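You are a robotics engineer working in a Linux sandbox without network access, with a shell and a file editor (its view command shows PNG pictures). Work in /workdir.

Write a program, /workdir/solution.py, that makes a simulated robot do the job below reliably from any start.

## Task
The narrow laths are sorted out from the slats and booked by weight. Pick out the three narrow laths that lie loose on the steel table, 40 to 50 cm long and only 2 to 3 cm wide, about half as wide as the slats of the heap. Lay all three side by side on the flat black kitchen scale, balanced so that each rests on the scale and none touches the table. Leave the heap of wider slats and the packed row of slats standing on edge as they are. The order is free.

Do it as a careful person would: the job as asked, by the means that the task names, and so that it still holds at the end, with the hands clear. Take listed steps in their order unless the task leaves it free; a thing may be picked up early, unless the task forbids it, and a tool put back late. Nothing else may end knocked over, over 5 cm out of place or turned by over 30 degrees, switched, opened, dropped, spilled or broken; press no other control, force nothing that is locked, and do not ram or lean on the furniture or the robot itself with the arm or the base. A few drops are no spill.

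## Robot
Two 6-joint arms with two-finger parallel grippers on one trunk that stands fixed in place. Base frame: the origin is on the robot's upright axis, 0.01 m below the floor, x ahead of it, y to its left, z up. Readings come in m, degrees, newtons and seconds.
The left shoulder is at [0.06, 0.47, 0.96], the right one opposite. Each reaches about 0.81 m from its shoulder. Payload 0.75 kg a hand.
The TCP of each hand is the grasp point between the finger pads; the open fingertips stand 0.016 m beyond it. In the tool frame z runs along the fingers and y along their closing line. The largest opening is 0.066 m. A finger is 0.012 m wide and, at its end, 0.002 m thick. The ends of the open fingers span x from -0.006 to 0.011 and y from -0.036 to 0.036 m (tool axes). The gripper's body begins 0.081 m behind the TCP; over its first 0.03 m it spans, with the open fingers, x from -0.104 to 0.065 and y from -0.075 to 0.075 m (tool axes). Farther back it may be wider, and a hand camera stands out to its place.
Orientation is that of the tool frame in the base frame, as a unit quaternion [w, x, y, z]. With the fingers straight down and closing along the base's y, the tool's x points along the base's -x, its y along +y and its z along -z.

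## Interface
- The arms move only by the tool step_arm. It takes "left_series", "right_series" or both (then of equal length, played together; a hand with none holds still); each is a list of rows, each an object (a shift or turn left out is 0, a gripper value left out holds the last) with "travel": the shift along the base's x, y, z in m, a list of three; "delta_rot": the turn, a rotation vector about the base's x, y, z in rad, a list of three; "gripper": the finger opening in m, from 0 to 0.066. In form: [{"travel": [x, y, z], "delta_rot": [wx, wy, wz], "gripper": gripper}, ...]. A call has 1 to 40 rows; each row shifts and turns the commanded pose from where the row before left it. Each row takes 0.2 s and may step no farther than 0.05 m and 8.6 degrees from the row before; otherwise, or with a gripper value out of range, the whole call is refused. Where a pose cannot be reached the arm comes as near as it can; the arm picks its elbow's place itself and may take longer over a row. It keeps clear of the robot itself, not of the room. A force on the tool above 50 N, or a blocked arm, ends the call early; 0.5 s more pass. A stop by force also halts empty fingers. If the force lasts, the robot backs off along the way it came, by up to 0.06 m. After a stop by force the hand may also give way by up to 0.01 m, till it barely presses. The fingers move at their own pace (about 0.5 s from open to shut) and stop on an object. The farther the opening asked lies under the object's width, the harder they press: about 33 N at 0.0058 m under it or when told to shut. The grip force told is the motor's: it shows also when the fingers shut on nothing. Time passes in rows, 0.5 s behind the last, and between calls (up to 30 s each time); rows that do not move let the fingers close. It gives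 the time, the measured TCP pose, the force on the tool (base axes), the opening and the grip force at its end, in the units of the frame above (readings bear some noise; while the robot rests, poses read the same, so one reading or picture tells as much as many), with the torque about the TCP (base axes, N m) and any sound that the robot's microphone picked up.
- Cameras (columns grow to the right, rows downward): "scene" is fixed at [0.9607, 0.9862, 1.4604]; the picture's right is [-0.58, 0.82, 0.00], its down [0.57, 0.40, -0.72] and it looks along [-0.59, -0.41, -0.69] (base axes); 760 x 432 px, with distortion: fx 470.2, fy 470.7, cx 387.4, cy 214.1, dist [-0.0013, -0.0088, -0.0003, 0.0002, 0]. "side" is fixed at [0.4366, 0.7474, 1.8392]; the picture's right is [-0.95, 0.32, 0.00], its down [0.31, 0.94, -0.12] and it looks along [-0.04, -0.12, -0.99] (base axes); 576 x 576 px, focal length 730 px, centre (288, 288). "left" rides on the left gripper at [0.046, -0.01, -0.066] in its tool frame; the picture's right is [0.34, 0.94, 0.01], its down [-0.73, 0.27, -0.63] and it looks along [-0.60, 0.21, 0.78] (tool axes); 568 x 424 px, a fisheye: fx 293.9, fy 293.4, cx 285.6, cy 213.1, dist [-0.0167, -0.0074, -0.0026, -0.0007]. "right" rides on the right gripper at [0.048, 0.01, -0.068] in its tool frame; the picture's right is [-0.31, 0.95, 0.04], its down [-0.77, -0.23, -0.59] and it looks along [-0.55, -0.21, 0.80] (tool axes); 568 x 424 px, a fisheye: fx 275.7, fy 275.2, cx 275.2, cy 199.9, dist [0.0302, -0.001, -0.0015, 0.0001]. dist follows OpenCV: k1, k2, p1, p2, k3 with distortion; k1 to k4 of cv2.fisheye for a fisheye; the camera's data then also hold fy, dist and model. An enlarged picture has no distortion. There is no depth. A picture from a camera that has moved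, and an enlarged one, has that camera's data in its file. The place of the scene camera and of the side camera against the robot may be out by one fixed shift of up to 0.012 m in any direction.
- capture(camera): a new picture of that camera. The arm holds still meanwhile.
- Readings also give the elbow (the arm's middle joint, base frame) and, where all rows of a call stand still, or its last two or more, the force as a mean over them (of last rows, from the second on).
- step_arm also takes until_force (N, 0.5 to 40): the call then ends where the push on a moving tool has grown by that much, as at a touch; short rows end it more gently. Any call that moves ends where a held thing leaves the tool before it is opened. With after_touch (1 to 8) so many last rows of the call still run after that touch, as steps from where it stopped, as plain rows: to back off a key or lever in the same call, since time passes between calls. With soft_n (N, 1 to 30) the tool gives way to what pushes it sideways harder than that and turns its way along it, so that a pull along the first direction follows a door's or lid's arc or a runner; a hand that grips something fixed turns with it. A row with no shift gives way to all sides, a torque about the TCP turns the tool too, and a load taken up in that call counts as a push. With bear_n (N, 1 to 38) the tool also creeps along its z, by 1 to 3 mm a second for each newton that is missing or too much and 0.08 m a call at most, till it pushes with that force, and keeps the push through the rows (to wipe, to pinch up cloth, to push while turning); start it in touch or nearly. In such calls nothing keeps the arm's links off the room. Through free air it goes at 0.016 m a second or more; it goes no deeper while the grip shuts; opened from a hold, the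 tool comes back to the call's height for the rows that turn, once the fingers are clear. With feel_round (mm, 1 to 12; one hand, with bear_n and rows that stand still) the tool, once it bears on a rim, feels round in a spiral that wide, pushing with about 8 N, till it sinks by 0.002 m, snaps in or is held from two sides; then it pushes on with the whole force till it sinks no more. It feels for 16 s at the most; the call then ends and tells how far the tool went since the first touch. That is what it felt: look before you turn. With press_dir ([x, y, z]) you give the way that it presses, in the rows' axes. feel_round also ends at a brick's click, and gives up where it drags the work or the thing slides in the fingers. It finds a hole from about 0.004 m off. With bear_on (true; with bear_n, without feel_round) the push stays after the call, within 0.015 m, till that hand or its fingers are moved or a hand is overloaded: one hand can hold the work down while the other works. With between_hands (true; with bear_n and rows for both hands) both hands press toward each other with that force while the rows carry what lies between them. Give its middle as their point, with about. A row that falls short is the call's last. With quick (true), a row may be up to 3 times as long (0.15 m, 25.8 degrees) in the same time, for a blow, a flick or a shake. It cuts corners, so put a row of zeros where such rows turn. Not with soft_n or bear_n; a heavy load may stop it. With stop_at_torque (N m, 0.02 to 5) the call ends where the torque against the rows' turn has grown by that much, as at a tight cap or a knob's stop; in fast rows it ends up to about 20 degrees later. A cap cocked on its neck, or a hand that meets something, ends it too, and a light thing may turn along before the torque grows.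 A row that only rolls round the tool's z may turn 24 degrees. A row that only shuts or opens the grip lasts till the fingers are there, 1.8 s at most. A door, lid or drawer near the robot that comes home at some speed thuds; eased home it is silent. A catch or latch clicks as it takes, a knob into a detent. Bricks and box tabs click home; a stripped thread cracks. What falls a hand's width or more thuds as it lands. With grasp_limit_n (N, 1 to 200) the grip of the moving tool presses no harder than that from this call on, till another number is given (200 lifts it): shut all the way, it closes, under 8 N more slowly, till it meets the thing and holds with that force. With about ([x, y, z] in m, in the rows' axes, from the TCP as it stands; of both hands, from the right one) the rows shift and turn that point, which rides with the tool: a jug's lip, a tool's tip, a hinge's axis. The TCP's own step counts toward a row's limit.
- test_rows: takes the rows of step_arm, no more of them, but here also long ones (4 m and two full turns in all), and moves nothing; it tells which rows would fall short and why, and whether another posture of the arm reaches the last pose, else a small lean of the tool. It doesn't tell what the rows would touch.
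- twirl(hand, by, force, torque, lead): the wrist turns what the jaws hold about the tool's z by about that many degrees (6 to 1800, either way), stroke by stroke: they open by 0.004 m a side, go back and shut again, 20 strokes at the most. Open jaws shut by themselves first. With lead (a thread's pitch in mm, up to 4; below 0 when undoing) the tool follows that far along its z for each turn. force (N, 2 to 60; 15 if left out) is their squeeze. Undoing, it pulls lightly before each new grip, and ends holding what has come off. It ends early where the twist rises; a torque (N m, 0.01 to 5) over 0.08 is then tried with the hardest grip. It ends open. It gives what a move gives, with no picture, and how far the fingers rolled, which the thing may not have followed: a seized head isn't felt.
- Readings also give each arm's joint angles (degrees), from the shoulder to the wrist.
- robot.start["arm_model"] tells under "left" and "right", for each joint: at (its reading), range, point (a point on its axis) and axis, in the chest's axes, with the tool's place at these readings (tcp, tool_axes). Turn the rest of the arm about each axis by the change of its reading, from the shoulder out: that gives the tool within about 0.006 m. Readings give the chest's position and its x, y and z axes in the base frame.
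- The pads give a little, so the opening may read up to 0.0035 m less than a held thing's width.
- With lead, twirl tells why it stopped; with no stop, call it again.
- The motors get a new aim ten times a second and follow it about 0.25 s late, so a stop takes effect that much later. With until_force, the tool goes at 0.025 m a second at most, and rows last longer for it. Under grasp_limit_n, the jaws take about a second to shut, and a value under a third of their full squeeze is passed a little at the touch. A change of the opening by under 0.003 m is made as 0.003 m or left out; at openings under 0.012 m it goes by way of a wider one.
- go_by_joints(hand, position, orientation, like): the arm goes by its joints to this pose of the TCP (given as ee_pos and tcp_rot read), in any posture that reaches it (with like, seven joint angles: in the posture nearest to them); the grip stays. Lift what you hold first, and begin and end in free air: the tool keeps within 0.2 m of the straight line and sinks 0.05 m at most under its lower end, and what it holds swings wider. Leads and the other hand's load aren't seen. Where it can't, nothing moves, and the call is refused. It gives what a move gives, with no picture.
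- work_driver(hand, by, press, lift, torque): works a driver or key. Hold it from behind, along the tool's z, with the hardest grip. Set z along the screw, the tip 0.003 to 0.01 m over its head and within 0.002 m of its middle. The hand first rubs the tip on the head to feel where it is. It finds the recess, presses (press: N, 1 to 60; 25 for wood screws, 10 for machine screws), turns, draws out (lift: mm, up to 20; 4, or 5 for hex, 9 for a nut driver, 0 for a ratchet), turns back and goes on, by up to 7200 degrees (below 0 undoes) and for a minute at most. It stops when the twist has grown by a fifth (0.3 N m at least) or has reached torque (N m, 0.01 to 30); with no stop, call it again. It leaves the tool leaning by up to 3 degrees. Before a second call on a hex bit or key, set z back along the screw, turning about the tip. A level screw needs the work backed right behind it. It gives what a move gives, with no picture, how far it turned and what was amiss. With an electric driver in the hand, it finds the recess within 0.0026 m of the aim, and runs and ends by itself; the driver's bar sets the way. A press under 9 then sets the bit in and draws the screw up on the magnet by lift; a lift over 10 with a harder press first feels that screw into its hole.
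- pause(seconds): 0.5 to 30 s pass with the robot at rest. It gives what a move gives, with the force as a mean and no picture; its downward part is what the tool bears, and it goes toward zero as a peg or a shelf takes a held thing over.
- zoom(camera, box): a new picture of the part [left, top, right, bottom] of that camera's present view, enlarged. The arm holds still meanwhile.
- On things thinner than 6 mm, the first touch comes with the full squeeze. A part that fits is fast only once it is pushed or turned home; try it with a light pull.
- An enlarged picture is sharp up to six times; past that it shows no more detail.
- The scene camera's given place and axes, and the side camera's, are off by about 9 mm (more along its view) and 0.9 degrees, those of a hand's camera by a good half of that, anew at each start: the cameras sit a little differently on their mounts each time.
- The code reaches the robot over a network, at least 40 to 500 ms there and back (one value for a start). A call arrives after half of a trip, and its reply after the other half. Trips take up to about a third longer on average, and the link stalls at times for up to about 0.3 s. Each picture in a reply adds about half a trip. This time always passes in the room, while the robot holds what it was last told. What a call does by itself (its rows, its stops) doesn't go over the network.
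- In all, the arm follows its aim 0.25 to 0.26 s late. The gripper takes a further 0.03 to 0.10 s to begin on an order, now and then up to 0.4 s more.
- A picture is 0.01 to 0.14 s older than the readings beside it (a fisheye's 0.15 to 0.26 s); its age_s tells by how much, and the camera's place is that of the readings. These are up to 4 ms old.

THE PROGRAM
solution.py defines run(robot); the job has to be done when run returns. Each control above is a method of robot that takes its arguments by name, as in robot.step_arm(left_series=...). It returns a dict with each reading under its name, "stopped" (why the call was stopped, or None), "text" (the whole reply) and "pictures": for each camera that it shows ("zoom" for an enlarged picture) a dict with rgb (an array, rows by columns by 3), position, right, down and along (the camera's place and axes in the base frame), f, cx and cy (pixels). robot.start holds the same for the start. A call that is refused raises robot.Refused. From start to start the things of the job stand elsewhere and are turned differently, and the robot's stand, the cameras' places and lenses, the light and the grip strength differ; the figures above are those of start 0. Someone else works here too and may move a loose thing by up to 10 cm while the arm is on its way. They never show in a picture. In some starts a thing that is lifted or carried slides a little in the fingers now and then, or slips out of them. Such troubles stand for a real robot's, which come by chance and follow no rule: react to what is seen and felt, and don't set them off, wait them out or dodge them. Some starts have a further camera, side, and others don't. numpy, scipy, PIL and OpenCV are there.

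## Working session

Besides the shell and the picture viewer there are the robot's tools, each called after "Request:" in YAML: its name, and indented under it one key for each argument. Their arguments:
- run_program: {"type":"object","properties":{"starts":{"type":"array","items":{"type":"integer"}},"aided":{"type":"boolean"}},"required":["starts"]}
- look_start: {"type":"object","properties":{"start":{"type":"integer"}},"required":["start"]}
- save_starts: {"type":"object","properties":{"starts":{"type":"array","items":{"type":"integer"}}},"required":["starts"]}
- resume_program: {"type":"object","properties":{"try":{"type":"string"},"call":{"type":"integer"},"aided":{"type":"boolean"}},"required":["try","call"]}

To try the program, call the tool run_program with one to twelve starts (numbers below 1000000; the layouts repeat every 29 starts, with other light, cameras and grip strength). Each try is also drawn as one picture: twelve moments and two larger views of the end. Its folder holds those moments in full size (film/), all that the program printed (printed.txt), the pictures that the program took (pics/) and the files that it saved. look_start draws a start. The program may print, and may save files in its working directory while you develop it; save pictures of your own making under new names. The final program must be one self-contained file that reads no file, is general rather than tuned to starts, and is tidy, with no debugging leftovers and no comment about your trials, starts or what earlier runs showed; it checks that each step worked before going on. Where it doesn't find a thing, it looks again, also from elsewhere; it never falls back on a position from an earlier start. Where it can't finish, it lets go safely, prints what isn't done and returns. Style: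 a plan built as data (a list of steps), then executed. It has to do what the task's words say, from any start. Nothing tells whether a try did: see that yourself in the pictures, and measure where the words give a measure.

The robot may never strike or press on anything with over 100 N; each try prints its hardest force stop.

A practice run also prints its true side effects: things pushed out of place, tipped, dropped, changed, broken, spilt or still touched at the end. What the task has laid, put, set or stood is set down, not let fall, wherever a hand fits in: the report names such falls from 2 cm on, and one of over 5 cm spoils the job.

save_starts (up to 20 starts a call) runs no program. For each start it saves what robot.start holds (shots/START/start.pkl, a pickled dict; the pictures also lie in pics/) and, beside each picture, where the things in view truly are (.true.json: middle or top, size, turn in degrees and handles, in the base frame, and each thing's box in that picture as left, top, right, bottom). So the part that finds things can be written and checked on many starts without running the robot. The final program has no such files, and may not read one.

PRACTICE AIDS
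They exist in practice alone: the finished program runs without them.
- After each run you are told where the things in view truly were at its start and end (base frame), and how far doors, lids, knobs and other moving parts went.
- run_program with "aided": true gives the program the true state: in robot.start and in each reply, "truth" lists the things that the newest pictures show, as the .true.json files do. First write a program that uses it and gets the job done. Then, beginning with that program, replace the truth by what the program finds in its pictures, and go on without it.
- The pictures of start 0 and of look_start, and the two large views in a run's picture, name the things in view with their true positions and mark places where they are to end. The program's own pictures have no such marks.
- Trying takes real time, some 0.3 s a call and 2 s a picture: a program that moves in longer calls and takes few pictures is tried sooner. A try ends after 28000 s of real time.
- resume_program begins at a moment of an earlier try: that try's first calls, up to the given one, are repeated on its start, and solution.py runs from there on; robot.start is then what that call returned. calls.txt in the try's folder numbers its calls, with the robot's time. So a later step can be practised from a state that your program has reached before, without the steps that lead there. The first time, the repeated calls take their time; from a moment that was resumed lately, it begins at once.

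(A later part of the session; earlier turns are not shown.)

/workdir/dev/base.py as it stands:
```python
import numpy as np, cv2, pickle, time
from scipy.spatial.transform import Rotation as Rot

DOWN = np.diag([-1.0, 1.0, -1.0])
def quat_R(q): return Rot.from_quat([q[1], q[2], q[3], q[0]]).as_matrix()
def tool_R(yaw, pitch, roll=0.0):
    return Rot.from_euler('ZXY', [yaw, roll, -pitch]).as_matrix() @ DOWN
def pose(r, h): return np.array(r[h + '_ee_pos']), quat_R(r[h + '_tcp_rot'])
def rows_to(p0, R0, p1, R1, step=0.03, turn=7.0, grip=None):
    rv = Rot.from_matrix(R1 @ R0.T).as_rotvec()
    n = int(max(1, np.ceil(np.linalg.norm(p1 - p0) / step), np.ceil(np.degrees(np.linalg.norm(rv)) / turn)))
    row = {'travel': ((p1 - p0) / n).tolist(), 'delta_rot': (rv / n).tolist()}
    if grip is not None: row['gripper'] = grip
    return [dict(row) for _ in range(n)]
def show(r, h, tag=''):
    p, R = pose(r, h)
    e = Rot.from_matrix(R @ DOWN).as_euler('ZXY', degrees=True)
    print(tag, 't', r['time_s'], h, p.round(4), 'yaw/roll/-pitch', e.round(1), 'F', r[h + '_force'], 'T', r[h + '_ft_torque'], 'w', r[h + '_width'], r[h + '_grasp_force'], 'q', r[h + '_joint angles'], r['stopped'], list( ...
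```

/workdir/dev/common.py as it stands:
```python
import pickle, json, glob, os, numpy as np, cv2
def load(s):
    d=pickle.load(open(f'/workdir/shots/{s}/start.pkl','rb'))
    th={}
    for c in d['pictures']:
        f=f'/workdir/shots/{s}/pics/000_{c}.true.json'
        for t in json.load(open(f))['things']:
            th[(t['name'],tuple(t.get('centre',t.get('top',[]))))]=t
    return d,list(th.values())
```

```bash
cd /workdir && ls runs/003_start9 runs/003_start9/* && tail -n +2 runs/003_start9/printed.txt | cut -c1-420 | head -90 | grep -v '^right_\|^chest'; cat runs/003_start9/calls.txt | cut -c1-150 | head -8
```

```text
runs/003_start9/calls.txt
runs/003_start9/film.png
runs/003_start9/printed.txt
runs/003_start9/solution.py

runs/003_start9:
calls.txt
film
film.png
pics
printed.txt
solution.py

runs/003_start9/film:
00_0s.png
01_0s.png
02_6s.png
03_6s.png
04_6s.png
05_11s.png
06_11s.png
07_16s.png
08_16s.png
09_16s.png
10_21s.png
11_21s.png

runs/003_start9/pics:
000_left.json
000_left.png
000_right.json
000_right.png
000_scene.json
000_scene.png
000_side.json
000_side.png
018_zoom.json
018_zoom.png
021_zoom.json
021_zoom.png
023_zoom.json
023_zoom.png
025_left.json
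025_left.png
time_s: 2.4
left_ee_pos: [0.5469, 0.2008, 0.9305]
left_tcp_rot: [-0.003, -0.001, 1.0, -0.002]
left_force: [-27.1, 15.0, -6.1]
left_ft_torque: [-0.06, -0.31, 0.01]
left_width: 0.0661
left_grasp_force: 0.0
left_joint angles: [28.8, 46.0, 0.0, 43.2, 0.4, 91.0, 28.9]
left_elbow: [0.2851, 0.3461, 1.1259]
left joints allow a turn about the tool's z of: [200.0, -140.0]
dict_keys(['stopped', 'text', 'time_s', 'left_ee_pos', 'left_tcp_rot', 'left_force', 'left_ft_torque', 'left_width', 'left_grasp_force', 'left_joint angles', 'left_elbow', 'right_ee_pos', 'right_tcp_rot', 'right_force', 'right_ft_torque', 'right_width', 'right_grasp_force', 'right_joint angles', 'right_elbow', "left joints allow a turn about the tool's z of", 'chest position', 'chest axes', 'truth', 'pictures'])
 t 2.4 left [0.5469 0.2008 0.9305] yaw/roll/-pitch [ 0.1 -0.2  0.3] F [-27.1, 15.0, -6.1] T [-0.06, -0.31, 0.01] w 0.0661 0.0 q [28.8, 46.0, 0.0, 43.2, 0.4, 91.0, 28.9] None []
zero t 3.2 left [0.5481 0.2005 0.9301] yaw/roll/-pitch [ 0.1 -0.3  0.3] F [-30.1, 15.5, -5.9] T [-0.09, -0.35, 0.05] w 0.0661 0.1 q [28.8, 46.3, 0.0, 42.7, 0.4, 91.2, 28.8] None []
zero t 4.0 left [0.5481 0.2005 0.9301] yaw/roll/-pitch [ 0.1 -0.3  0.3] F [-28.5, 15.5, -6.5] T [-0.06, -0.37, 0.05] w 0.0661 0.1 q [28.8, 46.3, 0.0, 42.7, 0.4, 91.2, 28.8] None []
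up5 t 4.8 left [0.5482 0.2002 0.9349] yaw/roll/-pitch [ 0.1 -0.3  0.3] F [-29.8, 15.8, -7.2] T [-0.04, -0.34, 0.04] w 0.0661 0.2 q [28.8, 46.5, 0.0, 41.4, 0.4, 92.3, 28.8] None []
up5 t 5.6 left [0.5487 0.2001 0.9396] yaw/roll/-pitch [ 0.1 -0.3  0.2] F [-23.3, 12.4, -5.3] T [-0.01, -0.3, 0.05] w 0.0661 0.0 q [28.8, 46.7, 0.0, 40.1, 0.4, 93.3, 28.8] None []
up5 t 6.3 left [0.548  0.2002 0.944 ] yaw/roll/-pitch [ 0.1 -0.2  0.3] F [-28.7, 15.6, -7.8] T [-0.07, -0.36, 0.01] w 0.0661 0.0 q [28.8, 46.7, 0.0, 39.3, 0.4, 94.3, 28.8] None []
down5 t 7.1 left [0.5495 0.1996 0.9442] yaw/roll/-pitch [ 0.1 -0.5 -0.1] F [2.3, -1.2, 6.3] T [0.26, 0.26, 0.03] w 0.0661 0.1 q [28.8, 46.7, 0.0, 39.3, 0.4, 93.8, 28.8] None []
down5 t 7.9 left [0.5501 0.1991 0.9396] yaw/roll/-pitch [ 0.1 -0.5 -0.1] F [7.6, -5.3, 7.6] T [0.27, 0.25, 0.02] w 0.0661 0.1 q [28.8, 46.7, 0.0, 40.2, 0.4, 92.8, 28.8] None []
down5 t 8.7 left [0.549  0.1997 0.9311] yaw/roll/-pitch [ 0.1 -0.3  0.2] F [5.6, -3.3, 5.6] T [0.2, 0.21, 0.04] w 0.0661 0.1 q [28.8, 46.6, 0.0, 41.8, 0.4, 91.6, 28.8] None []
y+3 t 9.5 left [0.5488 0.2022 0.9268] yaw/roll/-pitch [ 0.1 -0.2  0.5] F [14.3, -8.9, 6.2] T [0.26, 0.29, 0.05] w 0.0661 0.0 q [28.6, 46.6, 0.0, 42.7, 0.4, 91.1, 28.6] None []
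y+3 t 10.3 left [0.5488 0.2051 0.9231] yaw/roll/-pitch [0.1 0.  0.9] F [19.3, -10.3, 5.6] T [0.27, 0.26, 0.03] w 0.0661 0.1 q [28.3, 46.6, 0.0, 43.4, 0.4, 90.8, 28.4] None []
y+3 t 11.1 left [0.5489 0.2081 0.9193] yaw/roll/-pitch [0.1 0.2 1.1] F [22.1, -12.1, 4.1] T [0.27, 0.23, 0.04] w 0.0661 0.0 q [28.0, 46.6, 0.0, 44.2, 0.4, 90.5, 28.1] None []
y-3 t 11.9 left [0.5487 0.2083 0.9186] yaw/roll/-pitch [0.1 0.3 1.4] F [1.0, 0.0, -2.5] T [0.02, -0.14, -0.02] w 0.0661 0.1 q [28.0, 46.6, 0.0, 44.3, 0.4, 90.4, 28.1] None []
y-3 t 12.7 left [0.548  0.2064 0.9199] yaw/roll/-pitch [0.1 0.2 1.3] F [-16.9, 10.0, -7.2] T [-0.06, -0.35, -0.04] w 0.0661 0.0 q [28.2, 46.6, 0.0, 44.0, 0.4, 90.6, 28.3] None []
y-3 t 13.4 left [0.5492 0.203  0.9268] yaw/roll/-pitch [ 0.1 -0.1  0.6] F [-24.5, 14.4, -6.8] T [-0.09, -0.35, -0.04] w 0.0661 0.0 q [28.5, 46.6, 0.0, 42.7, 0.4, 91.2, 28.6] None []
3.10 times; it has an f, cx and cy of its own
{'position': array([ 1.0166, -0.1851,  1.5379]), 'right': array([0.4574, 0.8892, 0.    ]), 'down': array([ 0.7268, -0.3739, -0.5761]), 'along': array([-0.5123,  0.2635, -0.8174]), 'f': 1264.8, 'cx': 176.2, 'cy': 488.5, 'age_s': 0.1, 'rgb': (434, 760, 3)}
 t 16.2 left [0.5497 0.2025 0.914 ] yaw/roll/-pitch [ 50.3 -38.3   0.2] F [19.4, -8.3, -2.8] T [0.19, 0.15, -0.15] w 0.0661 0.1 q [25.4, 23.2, 0.0, 95.0, 20.9, 25.9, 59.6] None []
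3.10 times; it has an f, cx and cy of its own
{'position': array([ 1.0166, -0.1851,  1.5379]), 'right': array([0.4574, 0.8892, 0.    ]), 'down': array([ 0.7268, -0.3739, -0.5761]), 'along': array([-0.5123,  0.2635, -0.8174]), 'f': 1265.5, 'cx': 169.9, 'cy': 510.3, 'age_s': 0.078, 'rgb': (434, 760, 3)}
 t 19.5 left [0.5455 0.2011 0.9128] yaw/roll/-pitch [-40.4  -1.6 -38. ] F [-0.2, -0.6, -7.6] T [-0.12, -0.25, 0.17] w 0.0399 0.0 q [25.2, 23.1, 0.0, 95.3, 23.8, 26.9, -32.7] None []
3.10 times; it has an f, cx and cy of its own
{'position': array([ 1.0166, -0.1851,  1.5379]), 'right': array([0.4574, 0.8892, 0.    ]), 'down': array([ 0.7268, -0.3739, -0.5761]), 'along': array([-0.5123,  0.2635, -0.8174]), 'f': 1265.5, 'cx': 169.9, 'cy': 510.3, 'age_s': 0.066, 'rgb': (434, 760, 3)}
{'stopped': None, 'text': 'left hand would fall short: row 1 (row 1: joint 2 at its end (1 is at the shoulder); short by 0.113 m and 0.0 degrees; no clear posture reaches the last pose from here)', 'left hand would fall short': 'row 1 (row 1: joint 2 at its end (1 is at the shoulder); short by 0.113 m and 0.0 degrees; no clear posture reaches the last pose from here)', 'truth': [{'name': 'narrow lath', 'centre': [0.6
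taken dict_keys(['stopped', 'text', 'taken', 'truth', 'pictures']) dict_keys(['left'])
time_s: 20.9
left_ee_pos: [0.5454, 0.2011, 0.9128]
left_tcp_rot: [0.301, 0.323, 0.889, -0.125]
left_force: [-1.4, -0.9, -7.4]
left_mean force: [-0.74, -0.89, -7.42]
left_ft_torque: [-0.17, -0.26, 0.19]
left_width: 0.0399
left_grasp_force: 0.0
left_joint angles: [25.2, 23.1, 0.0, 95.3, 23.8, 26.9, -32.7]
left_elbow: [0.216, 0.3971, 1.2129]
1 2.4 s step_arm
2 3.2 s step_arm
3 4.0 s step_arm
4 4.8 s step_arm
5 5.6 s step_arm
6 6.3 s step_arm
7 7.1 s step_arm
8 7.9 s step_arm
```

```bash
cd /workdir && python3 -c "
import cv2,numpy as np
p='runs/003_start9/pics/'
a=[cv2.imread(p+n) for n in ('018_zoom.png','021_zoom.png','023_zoom.png','025_left.png')]
a=[(255*(cv2.resize(x,(760,434))/255.)**0.6).astype('uint8') for x in a]
cv2.imwrite('dev/v.png',np.vstack([np.hstack(a[:2]),np.hstack(a[2:])]))"
```

```text
(no output)
```

View /workdir/dev/v.png

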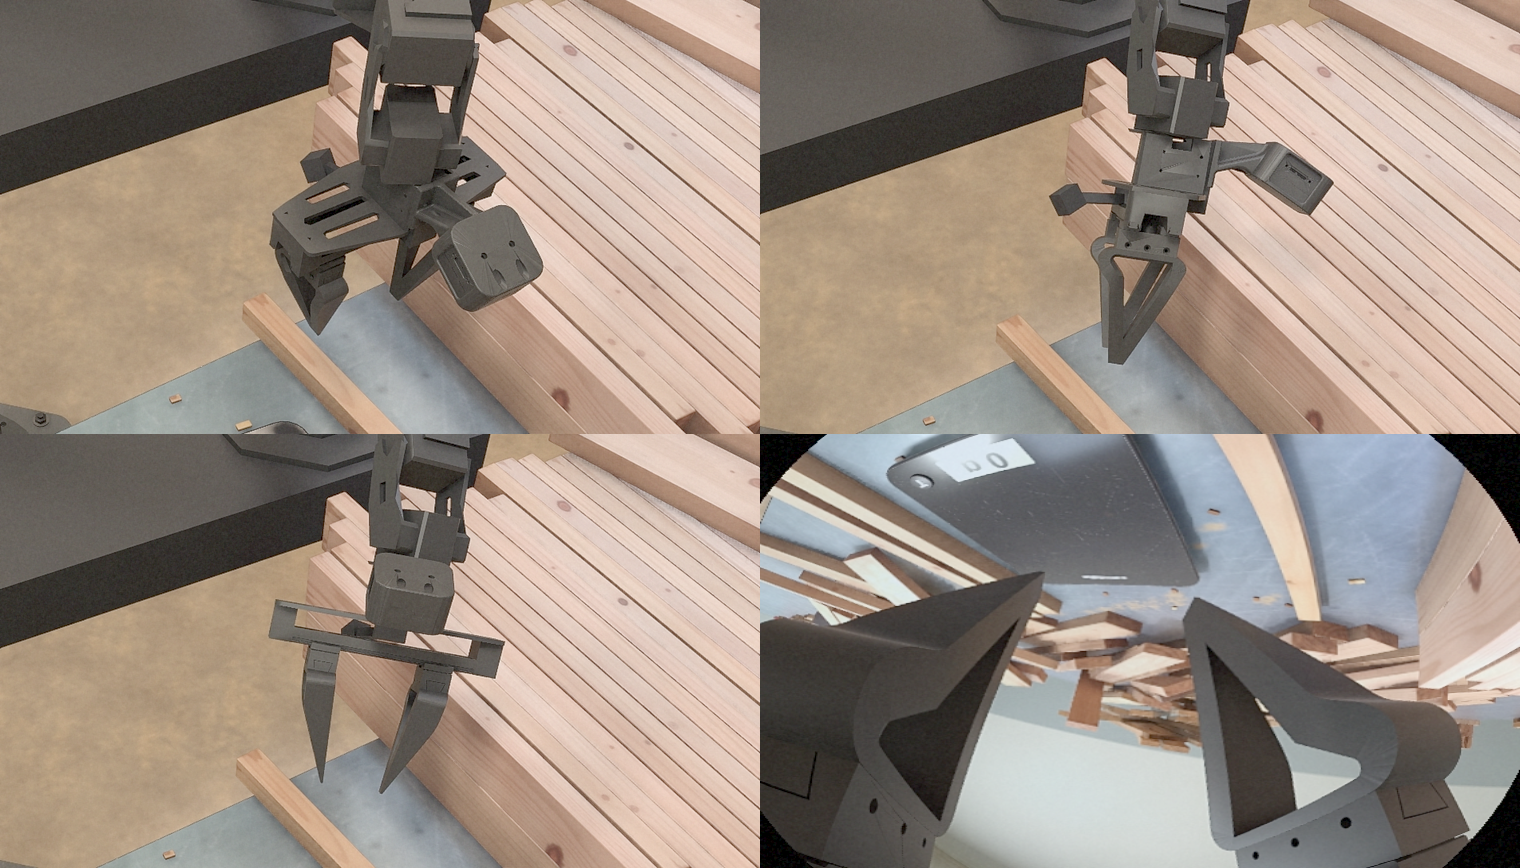

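```bash
cd /workdir && cat >> dev/base.py <<'E'
LOG = []
class Ex:
    def __init__(s, robot): s.robot = robot; s.r = robot.start; LOG.append(('start', robot.start, robot.start['pictures'], robot.start.get('truth')))
    def step(s, h, rows, **k):
        s.r = s.robot.step_arm(**{h + '_series': rows}, **k); return s.r
    def go(s, h, p1, R1, n=1, step=0.03, grip=None, **k):
        for i in range(n):
            p, R = pose(s.r, h)
            s.step(h, rows_to(p, R, np.array(p1), R1, step=step, grip=grip) + [{}], **k)
    def grip(s, h, w): s.step(h, [{'gripper': w}, {}])
    def snap(s, tag, *cams):
        pics = {}
        for c in cams:
            r = s.robot.capture(camera=c); pics.update(r['pictures'])
        s.truth = r.get('truth')
        LOG.append((tag, s.r, pics, s.truth))
    def laths(s):
        for t in s.truth:
            if t['name'] in ('narrow lath', 'kitchen scale'): print('     ', t['size'][:2], t['centre'], t['yaw'], t['tilt'], t['foot_top_z'], end=';')
        print()
    def save(s): pickle.dump(LOG, open('log.pkl', 'wb'))
E
cat dev/base.py > solution.py; cat >> solution.py <<'E'

def run(robot):
    e = Ex(robot)
    rad = np.radians
    try:
        for h, sg in (('left', 1), ('right', -1)):
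            p0, R0 = pose(e.r, h)
            for P, R in (([0.36, 0.1 * sg + 0.03, 1.08], tool_R(0, rad(-10))), ([0.44, 0.2 * sg, 1.02], tool_R(0, rad(-10))), ([0.45, 0.1 * sg, 0.95], tool_R(0, rad(15)))):
                e.go(h, P, R); show(e.r, h, 'view'); e.snap('view', h)
            e.go(h, [0.33, 0.3 * sg, 1.08], tool_R(0, 0))
        e.snap('clear', 'side', 'scene')
        for h, size, d, th in (('right', 0.405, 0.10, 30), ('right', 0.405, 0.16, 30), ('right', 0.5, 0.12, 35), ('right', 0.5, 0.2, 15), ('left', 0.406, 0.04, 15)):
            e.snap('pre', 'scene')
            t = [t for t in e.truth if t['name'] == 'narrow lath' and t['size'][0] == size][0]
            yaw = rad((t['yaw'] + 90) % 180 - 90)
            u = np.array([np.cos(yaw), np.sin(yaw), 0])
            g = np.array(t['centre']) - d * u
            g[2] = t['foot_top_z'][0] + 0.016 * np.cos(rad(th)) + 0.011 * np.sin(rad(th)) + 0.003
            R = tool_R(yaw, rad(th))
            print('=====', h, size, d, th, g.round(4)); e.laths()
            e.go(h, g + [0, 0, 0.12], R, grip=0.055); show(e.r, h, 'high')
            e.go(h, g + [0, 0, 0.05], R); show(e.r, h, 'hover'); e.snap('hover', h)
            e.go(h, g + [0, 0, 0.025], R); show(e.r, h, 'low'); e.snap('low', h)
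            e.go(h, g, R, step=0.008); show(e.r, h, 'down'); e.snap('down', h)
            e.grip(h, 0); show(e.r, h, 'shut'); e.snap('shut', h, 'scene'); e.laths()
            e.go(h, g + [0, 0, 0.06], R, step=0.015, n=2); show(e.r, h, 'lift'); e.snap('lift', h, 'scene'); e.laths()
            robot.pause(seconds=5); e.snap('wait', 'scene'); e.laths()
            e.go(h, g + [0, 0, 0.02], R, step=0.015); show(e.r, h, 'lower')
            e.go(h, g, R, step=0.008); show(e.r, h, 'down')
            e.grip(h, 0.045); show(e.r, h, 'open')
            e.go(h, g + [0, 0, 0.15], R)
            if h == 'right' and d == 0.2: e.go(h, [0.33, -0.3, 1.08], tool_R(0, 0))
    finally:
        e.save()
E
```

```text
(no output)
```

Request:
run_program:
  starts: [9]
  aided: true

```text
start 9: the program ran to its end; ended at 136 s after 122 calls; force stops 0; side effects: none; picture: runs/004_start9/film.png
truly, at the start (base frame, m): narrow lath middle [0.608, 0.232, 0.784], turned 7.0 degrees; kitchen scale middle [0.63, 0.087, 0.782], turned -94.0 degrees; narrow lath middle [0.624, -0.055, 0.784], turned 2.0 degrees; narrow lath middle [0.608, -0.114, 0.782], turned 4.0 degrees; wood splinter middle [0.507, 0.144, 0.775], turned -95.0 degrees; kitchen scale tare button middle [0.541, 0.038, 0.792], slid to -0.0 (shut 0.0, open 0.002); stacked slat middle [0.503, 0.36, 0.852], turned 4.0 degrees; stacked slat middle [0.529, 0.342, 0.851], turned 4.0 degrees; stacked slat middle [0.506, 0.379, 0.852], turned 4.0 degrees; stacked slat middle [0.486, 0.398, 0.851], turned 4.0 degrees; stacked slat middle [0.532, 0.342, 0.799], turned 4.0 degrees; stacked slat middle [0.512, 0.42, 0.851], turned 4.0 degrees; stacked slat middle [0.537, 0.362, 0.799], turned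 4.0 degrees; stacked slat middle [0.525, 0.38, 0.799], turned 4.0 degrees; stacked slat middle [0.495, 0.438, 0.852], turned 4.0 degrees; stacked slat middle [0.504, 0.399, 0.799], turned 4.0 degrees
truly, at the end (base frame, m): narrow lath middle [0.606, 0.236, 0.784], turned 11.0 degrees; kitchen scale middle [0.63, 0.087, 0.782], turned -94.0 degrees; narrow lath middle [0.595, -0.113, 0.784], turned 11.0 degrees; narrow lath middle [0.603, -0.183, 0.782], turned 14.0 degrees; stacked slat middle [0.529, 0.342, 0.851], turned 4.0 degrees; stacked slat middle [0.503, 0.36, 0.852], turned 4.0 degrees; wood crumb middle [0.642, 0.194, 0.775], turned 55.0 degrees; stacked slat middle [0.532, 0.342, 0.799], turned 4.0 degrees; stacked slat middle [0.506, 0.379, 0.852], turned 4.0 degrees; wood splinter middle [0.507, 0.144, 0.775], turned -95.0 degrees; stacked slat middle [0.537, 0.362, 0.799], turned 4.0 degrees; stacked slat middle [0.525, 0.38, 0.799], turned 4.0 degrees; stacked slat middle [0.486, 0.398, 0.851], turned 4.0 degrees; stacked slat middle [0.512, 0.42, 0.851], turned 4.0 degrees; stacked slat middle [0.504, 0.399, 0.799], turned 4.0 degrees; stacked slat middle [0.524, 0.421, 0.799], turned 4.0 degrees
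truly, parts that move: kitchen scale tare button slides from 0 (shut) to 2 (open) mm: -0 at the start, -0 to -0 on the way, -0 at the end
.795];      [0.5, 0.028] [0.603, -0.183, 0.782] 14.0 0 [0.773, 0.79];
high t 114.1 left [0.5594 0.2304 0.9146] yaw/roll/-pitch [  6.1   0.  -15. ] F [-18.8, 9.4, -1.4] T [0.09, 0.32, 0.05] w 0.0549 0.0 q [28.7, 34.3, 0.0, 68.5, -9.3, 65.1, 37.9] None []
hover t 115.5 left [0.571  0.2254 0.8502] yaw/roll/-pitch [  7.3  -0.8 -15.7] F [4.0, -2.7, 6.4] T [0.1, 0.34, 0.07] w 0.0549 0.0 q [28.6, 40.6, 0.0, 70.3, -10.2, 56.4, 40.6] None []
low t 116.8 left [0.5691 0.2289 0.8194] yaw/roll/-pitch [  7.2   0.2 -15.1] F [4.9, -2.6, 5.9] T [0.12, 0.37, 0.1] w 0.0549 0.0 q [28.5, 43.1, 0.0, 71.8, -11.0, 53.4, 41.2] None []
down t 118.6 left [0.5678 0.2281 0.7935] yaw/roll/-pitch [  6.9  -0.1 -14.8] F [5.6, -2.4, 5.8] T [0.1, 0.32, 0.06] w 0.0549 0.0 q [28.5, 45.4, 0.0, 72.8, -11.0, 50.1, 41.6] None []
shut t 120.4 left [0.5679 0.2283 0.7928] yaw/roll/-pitch [  6.7   0.  -15. ] F [-5.4, 3.9, 3.7] T [-0.22, -0.16, -0.1] w 0.0213 32.7 q [28.5, 45.4, 0.0, 72.8, -11.1, 50.0, 41.4] None []
      [0.406, 0.022] [0.607, 0.237, 0.784] 9.0 2 [0.773, 0.795];      [0.17, 0.22] [0.63, 0.087, 0.782] -94.0 0 [0.773, 0.791];      [0.405, 0.028] [0.595, -0.113, 0.784] 11.0 0 [0.773, 0.795];      [0.5, 0.028] [0.603, -0.183, 0.782] 14.0 0 [0.773, 0.79];
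lift t 123.8 left [0.5703 0.2258 0.8535] yaw/roll/-pitch [  6.9   0.  -15. ] F [-1.7, 2.7, -10.3] T [-0.12, -0.19, -0.01] w 0.0213 32.3 q [28.6, 40.8, 0.0, 69.1, -10.2, 58.4, 40.1] None []
      [0.406, 0.022] [0.609, 0.234, 0.846] 10.0 3 [0.828, 0.864];      [0.17, 0.22] [0.63, 0.087, 0.782] -94.0 0 [0.773, 0.791];      [0.405, 0.028] [0.595, -0.113, 0.784] 11.0 0 [0.773, 0.795];      [0.5, 0.028] [0.603, -0.183, 0.782] 14.0 0 [0.773, 0.79];
      [0.406, 0.022] [0.609, 0.234, 0.846] 11.0 3 [0.828, 0.864];      [0.17, 0.22] [0.63, 0.087, 0.782] -94.0 0 [0.773, 0.791];      [0.405, 0.028] [0.595, -0.113, 0.784] 11.0 0 [0.773, 0.795];      [0.5, 0.028] [0.603, -0.183, 0.782] 14.0 0 [0.773, 0.79];
lower t 131.2 left [0.5734 0.2236 0.8418] yaw/roll/-pitch [  6.8  -1.6 -17.2] F [6.4, -3.3, 3.6] T [0.12, 0.41, 0.06] w 0.0213 32.5 q [28.6, 40.8, 0.0, 72.0, -10.8, 52.8, 41.1] None []
down t 133.2 left [0.5667 0.2264 0.7977] yaw/roll/-pitch [  7.   -0.5 -15.1] F [-4.3, 2.6, 5.1] T [0.08, 0.32, 0.01] w 0.0213 32.4 q [28.6, 44.7, 0.0, 73.3, -10.9, 49.9, 41.8] None []
open t 134.3 left [0.5675 0.2256 0.7976] yaw/roll/-pitch [  7.   -0.7 -15.4] F [6.7, -3.0, 3.7] T [0.12, 0.33, 0.09] w 0.0451 0.2 q [28.6, 44.7, 0.0, 73.3, -10.9, 49.6, 41.8] None []
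```

```bash
cd /workdir && ls runs/004_start9; sed -n 7,62p runs/004_start9/printed.txt | sed -e 's/yaw.roll.-pitch//; s/T \[[^]]*\]//; s/\[0.406, 0.022\][^;]*;//; s/\[0.17, 0.22\][^;]*;//; s/   */ /g' | cut -c1-200
```

```text
calls.txt
film
film.png
log.pkl
pics
printed.txt
solution.py
===== right 0.405 0.1 30 [ 0.5241 -0.0585 0.7954]
 [0.405, 0.028] [0.624, -0.055, 0.784] 2.0 0 [0.773, 0.795]; [0.5, 0.028] [0.608, -0.114, 0.782] 4.0 0 [0.773, 0.79];
high t 19.3 right [ 0.5172 -0.0658 0.9153] [ 2. 0.1 -29.9] F [-11.4, -13.5, 0.8] w 0.0549 0.1 q [48.2, 41.2, 0.0, 60.1, -24.6, 59.4, 55.1] None []
hover t 20.7 right [ 0.5259 -0.0578 0.8495] [ 2. 0.4 -30.6] F [1.6, -0.2, 4.8] w 0.0549 0.0 q [48.2, 47.8, 0.0, 60.8, -27.3, 52.2, 59.5] None []
low t 21.8 right [ 0.5242 -0.0589 0.8214] [ 1.9 -0. -30.1] F [4.4, 2.0, 5.5] w 0.0549 0.0 q [48.2, 50.1, 0.0, 61.9, -28.3, 49.9, 61.3] None []
down t 23.6 right [ 0.5281 -0.0536 0.8177] [ 2.1 1.7 -31.5] F [-11.7, -13.0, 17.3] w 0.0549 0.0 q [48.3, 50.8, 0.0, 61.9, -29.3, 47.3, 62.9] None []
shut t 25.1 right [ 0.5286 -0.0508 0.8187] [ 2.8 1.8 -32. ] F [-3.9, -4.1, 15.9] w 0.0 24.9 q [48.4, 50.8, 0.0, 61.8, -29.7, 46.7, 62.8] None []
 [0.405, 0.028] [0.63, -0.053, 0.784] 1.0 0 [0.773, 0.796]; [0.5, 0.028] [0.608, -0.114, 0.782] 4.0 0 [0.773, 0.79];
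lift t 28.1 right [ 0.5205 -0.0618 0.8371] [ 1.8 -1.4 -28.5] F [-0.3, -0.7, -8.5] w 0.0 24.2 q [48.3, 49.1, 0.0, 60.1, -26.4, 54.3, 58.6] None []
 [0.405, 0.028] [0.614, -0.069, 0.784] 1.0 0 [0.773, 0.795]; [0.5, 0.028] [0.608, -0.114, 0.782] 4.0 0 [0.773, 0.79];
 [0.405, 0.028] [0.614, -0.069, 0.784] 1.0 0 [0.773, 0.795]; [0.5, 0.028] [0.608, -0.114, 0.782] 4.0 0 [0.773, 0.79];
lower t 35.2 right [ 0.5271 -0.0545 0.8363] [ 1.8 1.3 -31.1] F [6.0, 7.6, 1.9] w 0.0 24.1 q [48.3, 49.1, 0.0, 61.2, -28.1, 50.0, 61.3] None []
down t 37.2 right [ 0.5283 -0.054 0.8188] [ 2.4 1.8 -31.9] F [0.1, 2.6, 12.6] w 0.0 24.5 q [48.2, 50.4, 0.0, 62.6, -29.6, 46.7, 62.9] None []
open t 38.4 right [ 0.5297 -0.0535 0.8197] [ 2.9 1.7 -32.2] F [-7.4, -7.4, 10.7] w 0.0451 0.1 q [48.2, 50.4, 0.0, 62.6, -30.0, 46.3, 62.8] None []
===== right 0.405 0.16 30 [ 0.4496 -0.1049 0.7954]
 [0.405, 0.028] [0.609, -0.091, 0.784] 5.0 0 [0.773, 0.795]; [0.5, 0.028] [0.607, -0.12, 0.782] 5.0 0 [0.773, 0.79];
high t 41.7 right [ 0.4525 -0.1043 0.9256] [ 4.9 0.5 -30.2] F [12.7, 15.0, -1.7] w 0.0553 0.0 q [50.6, 25.0, 0.0, 86.1, -27.6, 50.0, 60.3] None []
hover t 43.1 right [ 0.4494 -0.1044 0.8651] [ 5. 1.8 -31.8] F [-2.2, -4.8, 3.3] w 0.0553 0.0 q [50.9, 29.0, 0.0, 92.8, -34.7, 39.2, 70.1] None []
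low t 44.4 right [ 0.4468 -0.1057 0.8195] [ 5.5 -0.2 -29.7] F [-5.2, -5.1, 5.5] w 0.0553 0.0 q [51.0, 34.3, 0.0, 92.8, -36.3, 36.9, 71.7] None []
down t 46.1 right [ 0.4549 -0.0984 0.817 ] [ 4.9 1.6 -31.9] F [-10.0, -9.0, 20.2] w 0.0549 0.1 q [51.0, 35.5, 0.0, 92.0, -39.7, 34.7, 76.2] None []
shut t 47.6 right [ 0.4572 -0.0978 0.8179] [ 5.4 1.4 -32.1] F [-3.8, -3.8, 18.2] w 0.0 25.8 q [50.8, 35.7, 0.0, 91.6, -39.7, 34.8, 75.4] None []
 [0.405, 0.028] [0.622, -0.09, 0.784] 5.0 0 [0.773, 0.796]; [0.5, 0.028] [0.609, -0.127, 0.782] 6.0 0 [0.773, 0.79];
lift t 50.7 right [ 0.4465 -0.1077 0.8478] [ 4.7 -0.9 -28.8] F [-0.9, -0.4, -9.1] w 0.0 25.3 q [50.9, 31.5, 0.0, 91.1, -32.2, 41.8, 67.3] None []
 [0.405, 0.028] [0.603, -0.1, 0.784] 6.0 0 [0.773, 0.795]; [0.5, 0.028] [0.609, -0.128, 0.782] 6.0 0 [0.773, 0.79];
 [0.405, 0.028] [0.603, -0.1, 0.784] 6.0 0 [0.773, 0.795]; [0.5, 0.028] [0.609, -0.128, 0.782] 6.0 0 [0.773, 0.79];
lower t 58.0 right [ 0.4535 -0.0997 0.8406] [ 5. 1.9 -31.8] F [1.3, 1.3, 5.9] w 0.0 25.8 q [50.9, 32.5, 0.0, 92.1, -36.8, 36.7, 72.7] None []
down t 60.0 right [ 0.455 -0.0989 0.8178] [ 5.6 1.7 -32.3] F [-9.1, -10.1, 21.5] w 0.0 25.9 q [50.9, 35.2, 0.0, 92.7, -40.4, 33.9, 76.2] None []
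open t 61.4 right [ 0.4548 -0.0966 0.8178] [ 6.6 1.3 -32.7] F [-6.9, -4.9, 21.4] w 0.0444 0.0 q [51.1, 35.3, 0.0, 92.5, -40.8, 33.7, 75.6] None []
===== right 0.5 0.12 35 [ 0.4928 -0.1648 0.7954]
 [0.405, 0.028] [0.596, -0.118, 0.784] 10.0 0 [0.773, 0.795]; [0.5, 0.028] [0.611, -0.144, 0.782] 10.0 0 [0.773, 0.79];
high t 64.7 right [ 0.4953 -0.1623 0.9195] [ 10. 1. -34.7] F [13.3, 12.5, -2.6] w 0.0546 0.1 q [41.4, 21.1, 0.0, 95.6, -29.0, 35.9, 51.2] None []
hover t 66.1 right [ 0.4955 -0.166 0.866 ] [ 9.8 1.1 -37. ] F [1.6, 1.5, 5.7] w 0.0546 0.1 q [41.4, 25.6, 0.0, 101.0, -42.1, 26.6, 65.5] None []
low t 67.4 right [ 0.4926 -0.166 0.8202] [ 9.8 0. -35.2] F [1.1, 0.6, 4.7] w 0.0546 0.1 q [41.7, 31.2, 0.0, 101.2, -47.9, 24.2, 72.3] None []
down t 69.2 right [ 0.497 -0.1614 0.8111] [ 9.7 0.9 -36.4] F [-9.5, -8.7, 20.0] w 0.0542 0.1 q [41.7, 32.9, 0.0, 100.8, -52.9, 22.3, 77.9] None []
shut t 70.7 right [ 0.4976 -0.1591 0.8117] [ 10.7 0.8 -36.7] F [-1.6, -1.2, 16.3] w 0.0 25.7 q [41.8, 33.0, 0.0, 100.7, -53.3, 21.8, 77.5] None []
 [0.405, 0.028] [0.596, -0.115, 0.784] 10.0 0 [0.773, 0.795]; [0.5, 0.028] [0.617, -0.145, 0.782] 11.0 0 [0.773, 0.79];
lift t 73.7 right [ 0.4913 -0.167 0.8516] [ 9.9 -0.5 -34.4] F [-0.9, 0.5, -8.6] w 0.0 25.4 q [41.7, 27.3, 0.0, 100.2, -40.0, 28.4, 63.3] None []
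 [0.405, 0.028] [0.596, -0.115, 0.784] 10.0 0 [0.773, 0.795]; [0.5, 0.028] [0.602, -0.154, 0.782] 12.0 0 [0.773, 0.79];
 [0.405, 0.028] [0.596, -0.115, 0.784] 10.0 0 [0.773, 0.795]; [0.5, 0.028] [0.602, -0.154, 0.782] 12.0 0 [0.773, 0.79];
lower t 81.0 right [ 0.4982 -0.1599 0.8403] [ 10.1 1.4 -37.4] F [2.1, 1.3, 5.4] w 0.0 26.3 q [41.7, 29.3, 0.0, 100.7, -48.1, 23.9, 72.3] None []
down t 83.0 right [ 0.4975 -0.1616 0.8116] [ 10.3 0.8 -36.9] F [-6.4, -4.3, 19.1] w 0.0 25.3 q [41.7, 32.8, 0.0, 101.1, -54.5, 21.8, 78.8] None []
open t 84.4 right [ 0.4978 -0.1579 0.8114] [ 11.1 0.4 -37.1] F [-3.7, -1.8, 16.8] w 0.0444 0.1 q [42.0, 33.1, 0.0, 100.7, -54.6, 21.8, 78.2] None []
===== right 0.5 0.2 15 [ 0.4028 -0.2218 0.7943]
 [0.405, 0.028] [0.596, -0.115, 0.784] 10.0 0 [0.773, 0.795]; [0.5, 0.028] [0.596, -0.17, 0.782] 15.0 0 [0.773, 0.79];
high t 87.9 right [ 0.4064 -0.2188 0.9247] [ 14.2 0.7 -16. ] F [11.0, 11.1, -2.9] w 0.0546 0.1 q [38.7, 9.1, 0.0, 106.6, -7.7, 49.8, 28.7] None []
hover t 89.3 right [ 0.403 -0.2224 0.86 ] [ 15.1 0.8 -16.1] F [1.8, 1.9, 6.5] w 0.0546 0.1 q [38.5, 14.6, 0.0, 113.1, -9.4, 37.6, 30.2] None []
low t 90.6 right [ 0.404 -0.2233 0.8193] [ 14.7 -0.2 -15. ] F [2.4, 0.4, 5.9] w 0.0546 0.0 q [38.5, 20.3, 0.0, 113.8, -11.4, 32.7, 32.6] None []
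down t 92.4 right [ 0.4023 -0.2218 0.7936] [ 15.1 0.1 -15.2] F [3.8, 0.8, 6.4] w 0.0546 0.0 q [38.8, 23.7, 0.0, 114.7, -12.6, 28.2, 34.0] None []
shut t 93.7 right [ 0.402 -0.221 0.7932] [ 15.8 0.1 -15.3] F [-1.3, -1.0, 5.0] w 0.0276 32.7 q [38.8, 23.7, 0.0, 114.8, -12.5, 27.9, 33.4] None []
 [0.405, 0.028] [0.595, -0.113, 0.784] 11.0 0 [0.773, 0.795]; [0.5, 0.028] [0.597, -0.173, 0.782] 17.0 0 [0.773, 0.791];
lift t 96.9 right [ 0.4025 -0.2222 0.8539] [ 14.8 -0.1 -15.1] F [1.1, 2.4, -9.2] w 0.0273 30.5 q [38.7, 15.9, 0.0, 112.3, -9.8, 38.6, 30.9] None []
 [0.405, 0.028] [0.595, -0.113, 0.784] 11.0 0 [0.773, 0.795]; [0.5, 0.028] [0.599, -0.185, 0.822] 14.0 6 [0.788, 0.856];
 [0.405, 0.028] [0.595, -0.113, 0.784] 11.0 0 [0.773, 0.795]; [0.5, 0.028] [0.599, -0.185, 0.821] 14.0 6 [0.786, 0.856];
lower t 104.3 right [ 0.4089 -0.2171 0.8334] [ 14.8 1.2 -17.6] F [1.5, 1.1, 5.5] w 0.0273 30.5 q [38.7, 18.5, 0.0, 113.7, -11.4, 31.7, 33.0] None []
down t 106.0 right [ 0.4047 -0.2205 0.7965] [ 15.7 0. -15.7] F [1.3, 1.5, 6.9] w 0.0273 30.4 q [38.7, 23.5, 0.0, 114.4, -12.8, 28.3, 33.4] None []
open t 107.2 right [ 0.403 -0.2207 0.7945] [ 15.3 0.3 -15.1] F [-2.1, -0.8, 2.8] w 0.0451 0.1 q [38.7, 23.7, 0.0, 114.4, -11.9, 28.5, 33.1] None []
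```

```bash
cd /workdir && cat >> dev/common.py <<'E'
def loadlog(run):
    return pickle.load(open(glob.glob(f'/workdir/runs/{run}*/**/log.pkl',recursive=True)[0],'rb'))
def sheet(ims,cols,w,name='/workdir/dev/v.png',labels=None):
    h=int(w*ims[0].shape[0]/ims[0].shape[1]); out=[]
    for i,im in enumerate(ims):
        k=min(w/im.shape[1],h/im.shape[0]); t=np.zeros((h,w,3),np.uint8)
        a=cv2.resize(im,(min(w,int(im.shape[1]*k)),min(h,int(im.shape[0]*k))),interpolation=cv2.INTER_AREA); t[:a.shape[0],:a.shape[1]]=a[:,:,::-1]
        if labels: cv2.putText(t,str(labels[i]),(4,18),0,0.6,(0,255,255),2)
        out.append(t)
    while len(out)%cols: out.append(np.zeros((h,w,3),np.uint8))
    cv2.imwrite(name,np.vstack([np.hstack(out[i:i+cols]) for i in range(0,len(out),cols)]))
E
python3 -c "
import sys; sys.path.insert(0,'dev')
from common import *
L=loadlog('004'); ims=[];lb=[]
for i,(tag,r,pics,tr) in enumerate(L[1:],1):
    for c in ('left','right'):
        if c in pics and tag!='low': ims.append(pics[c]['rgb']); lb.append(f'{i} {tag}')
sheet(ims[:20],5,370,labels=lb)"
```

```text
(no output)
```

View /workdir/dev/v.png

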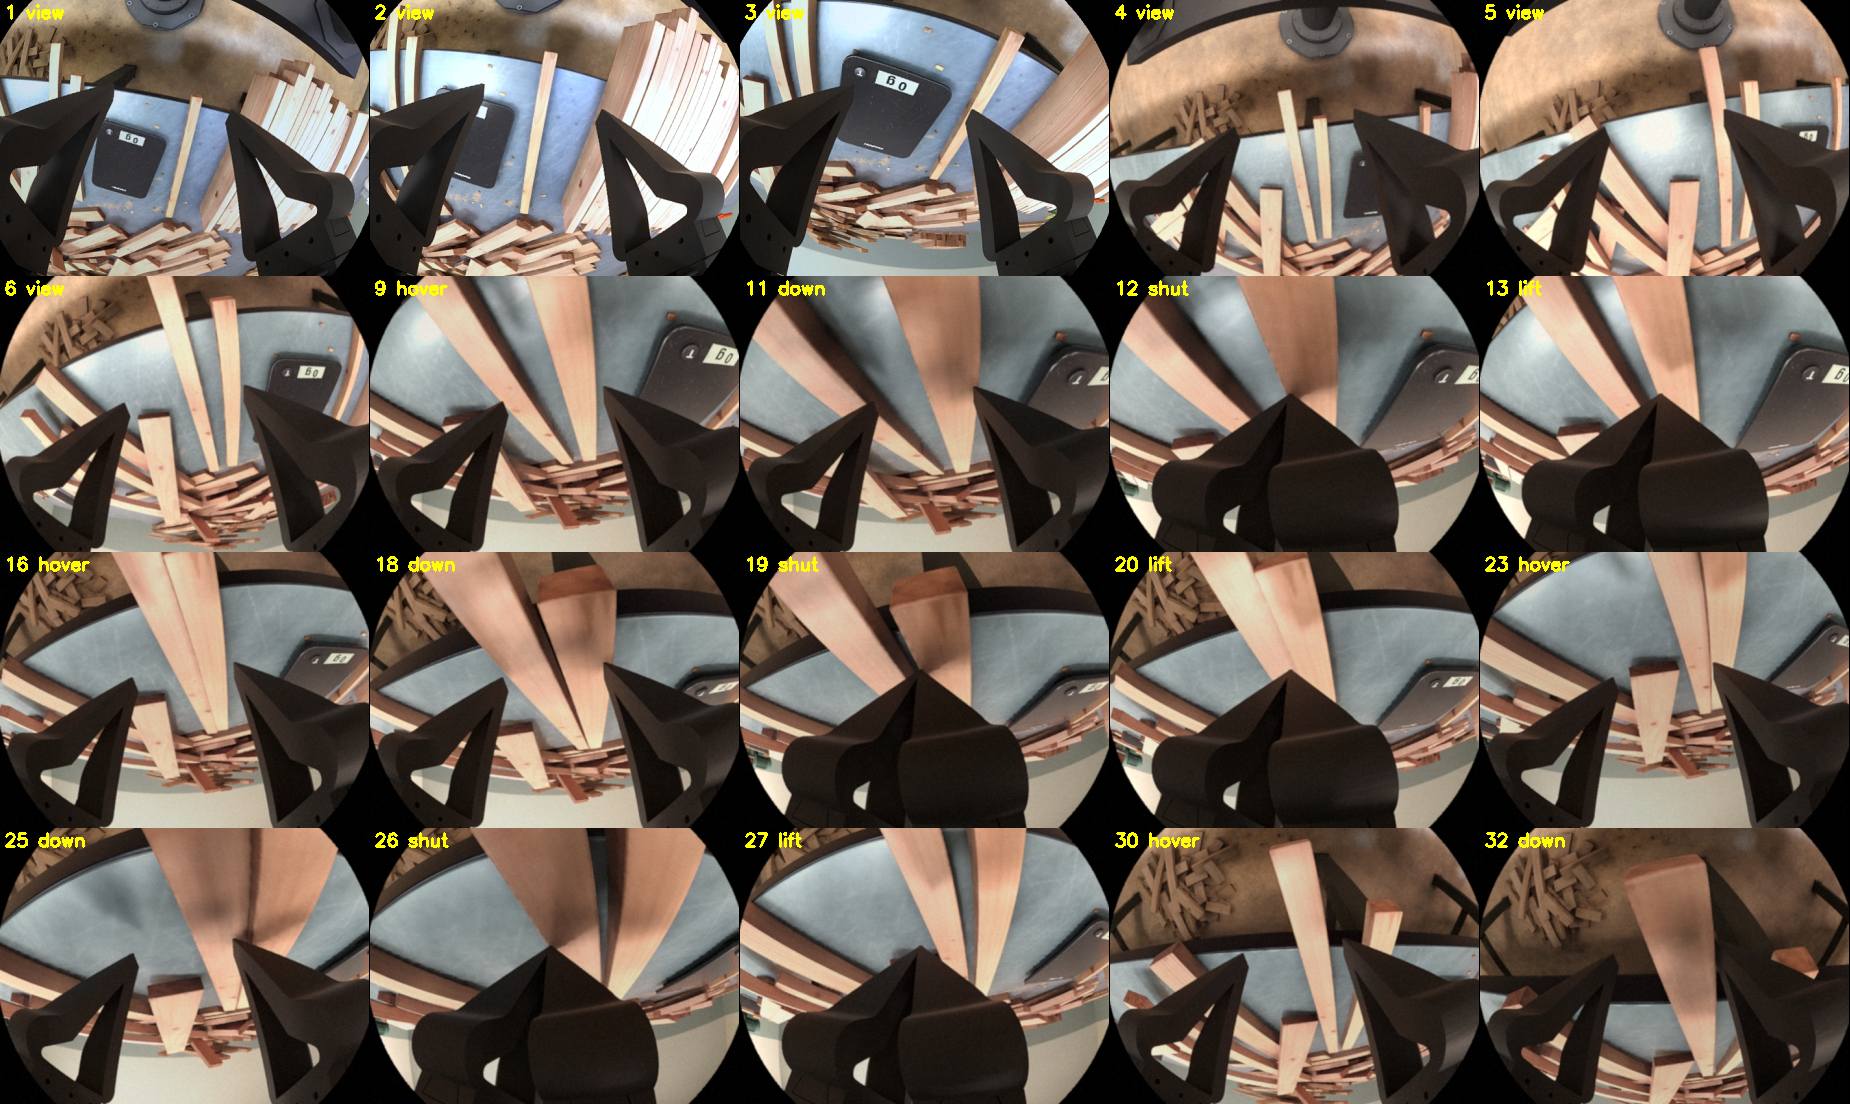

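```bash
cd /workdir && python3 -c "
import sys; sys.path.insert(0,'dev')
from common import *
L=loadlog('004')
print([(i,l[0],list(l[2])) for i,l in enumerate(L) if i>30])
sheet([L[3][2]['left']['rgb'],L[13][2]['right']['rgb'],L[34][2]['right']['rgb'],L[41][2]['left']['rgb']],2,850)"
```

```text
[(31, 'low', ['right']), (32, 'down', ['right']), (33, 'shut', ['right', 'scene']), (34, 'lift', ['right', 'scene']), (35, 'wait', ['scene']), (36, 'pre', ['scene']), (37, 'hover', ['left']), (38, 'low', ['left']), (39, 'down', ['left']), (40, 'shut', ['left', 'scene']), (41, 'lift', ['left', 'scene']), (42, 'wait', ['scene'])]
```

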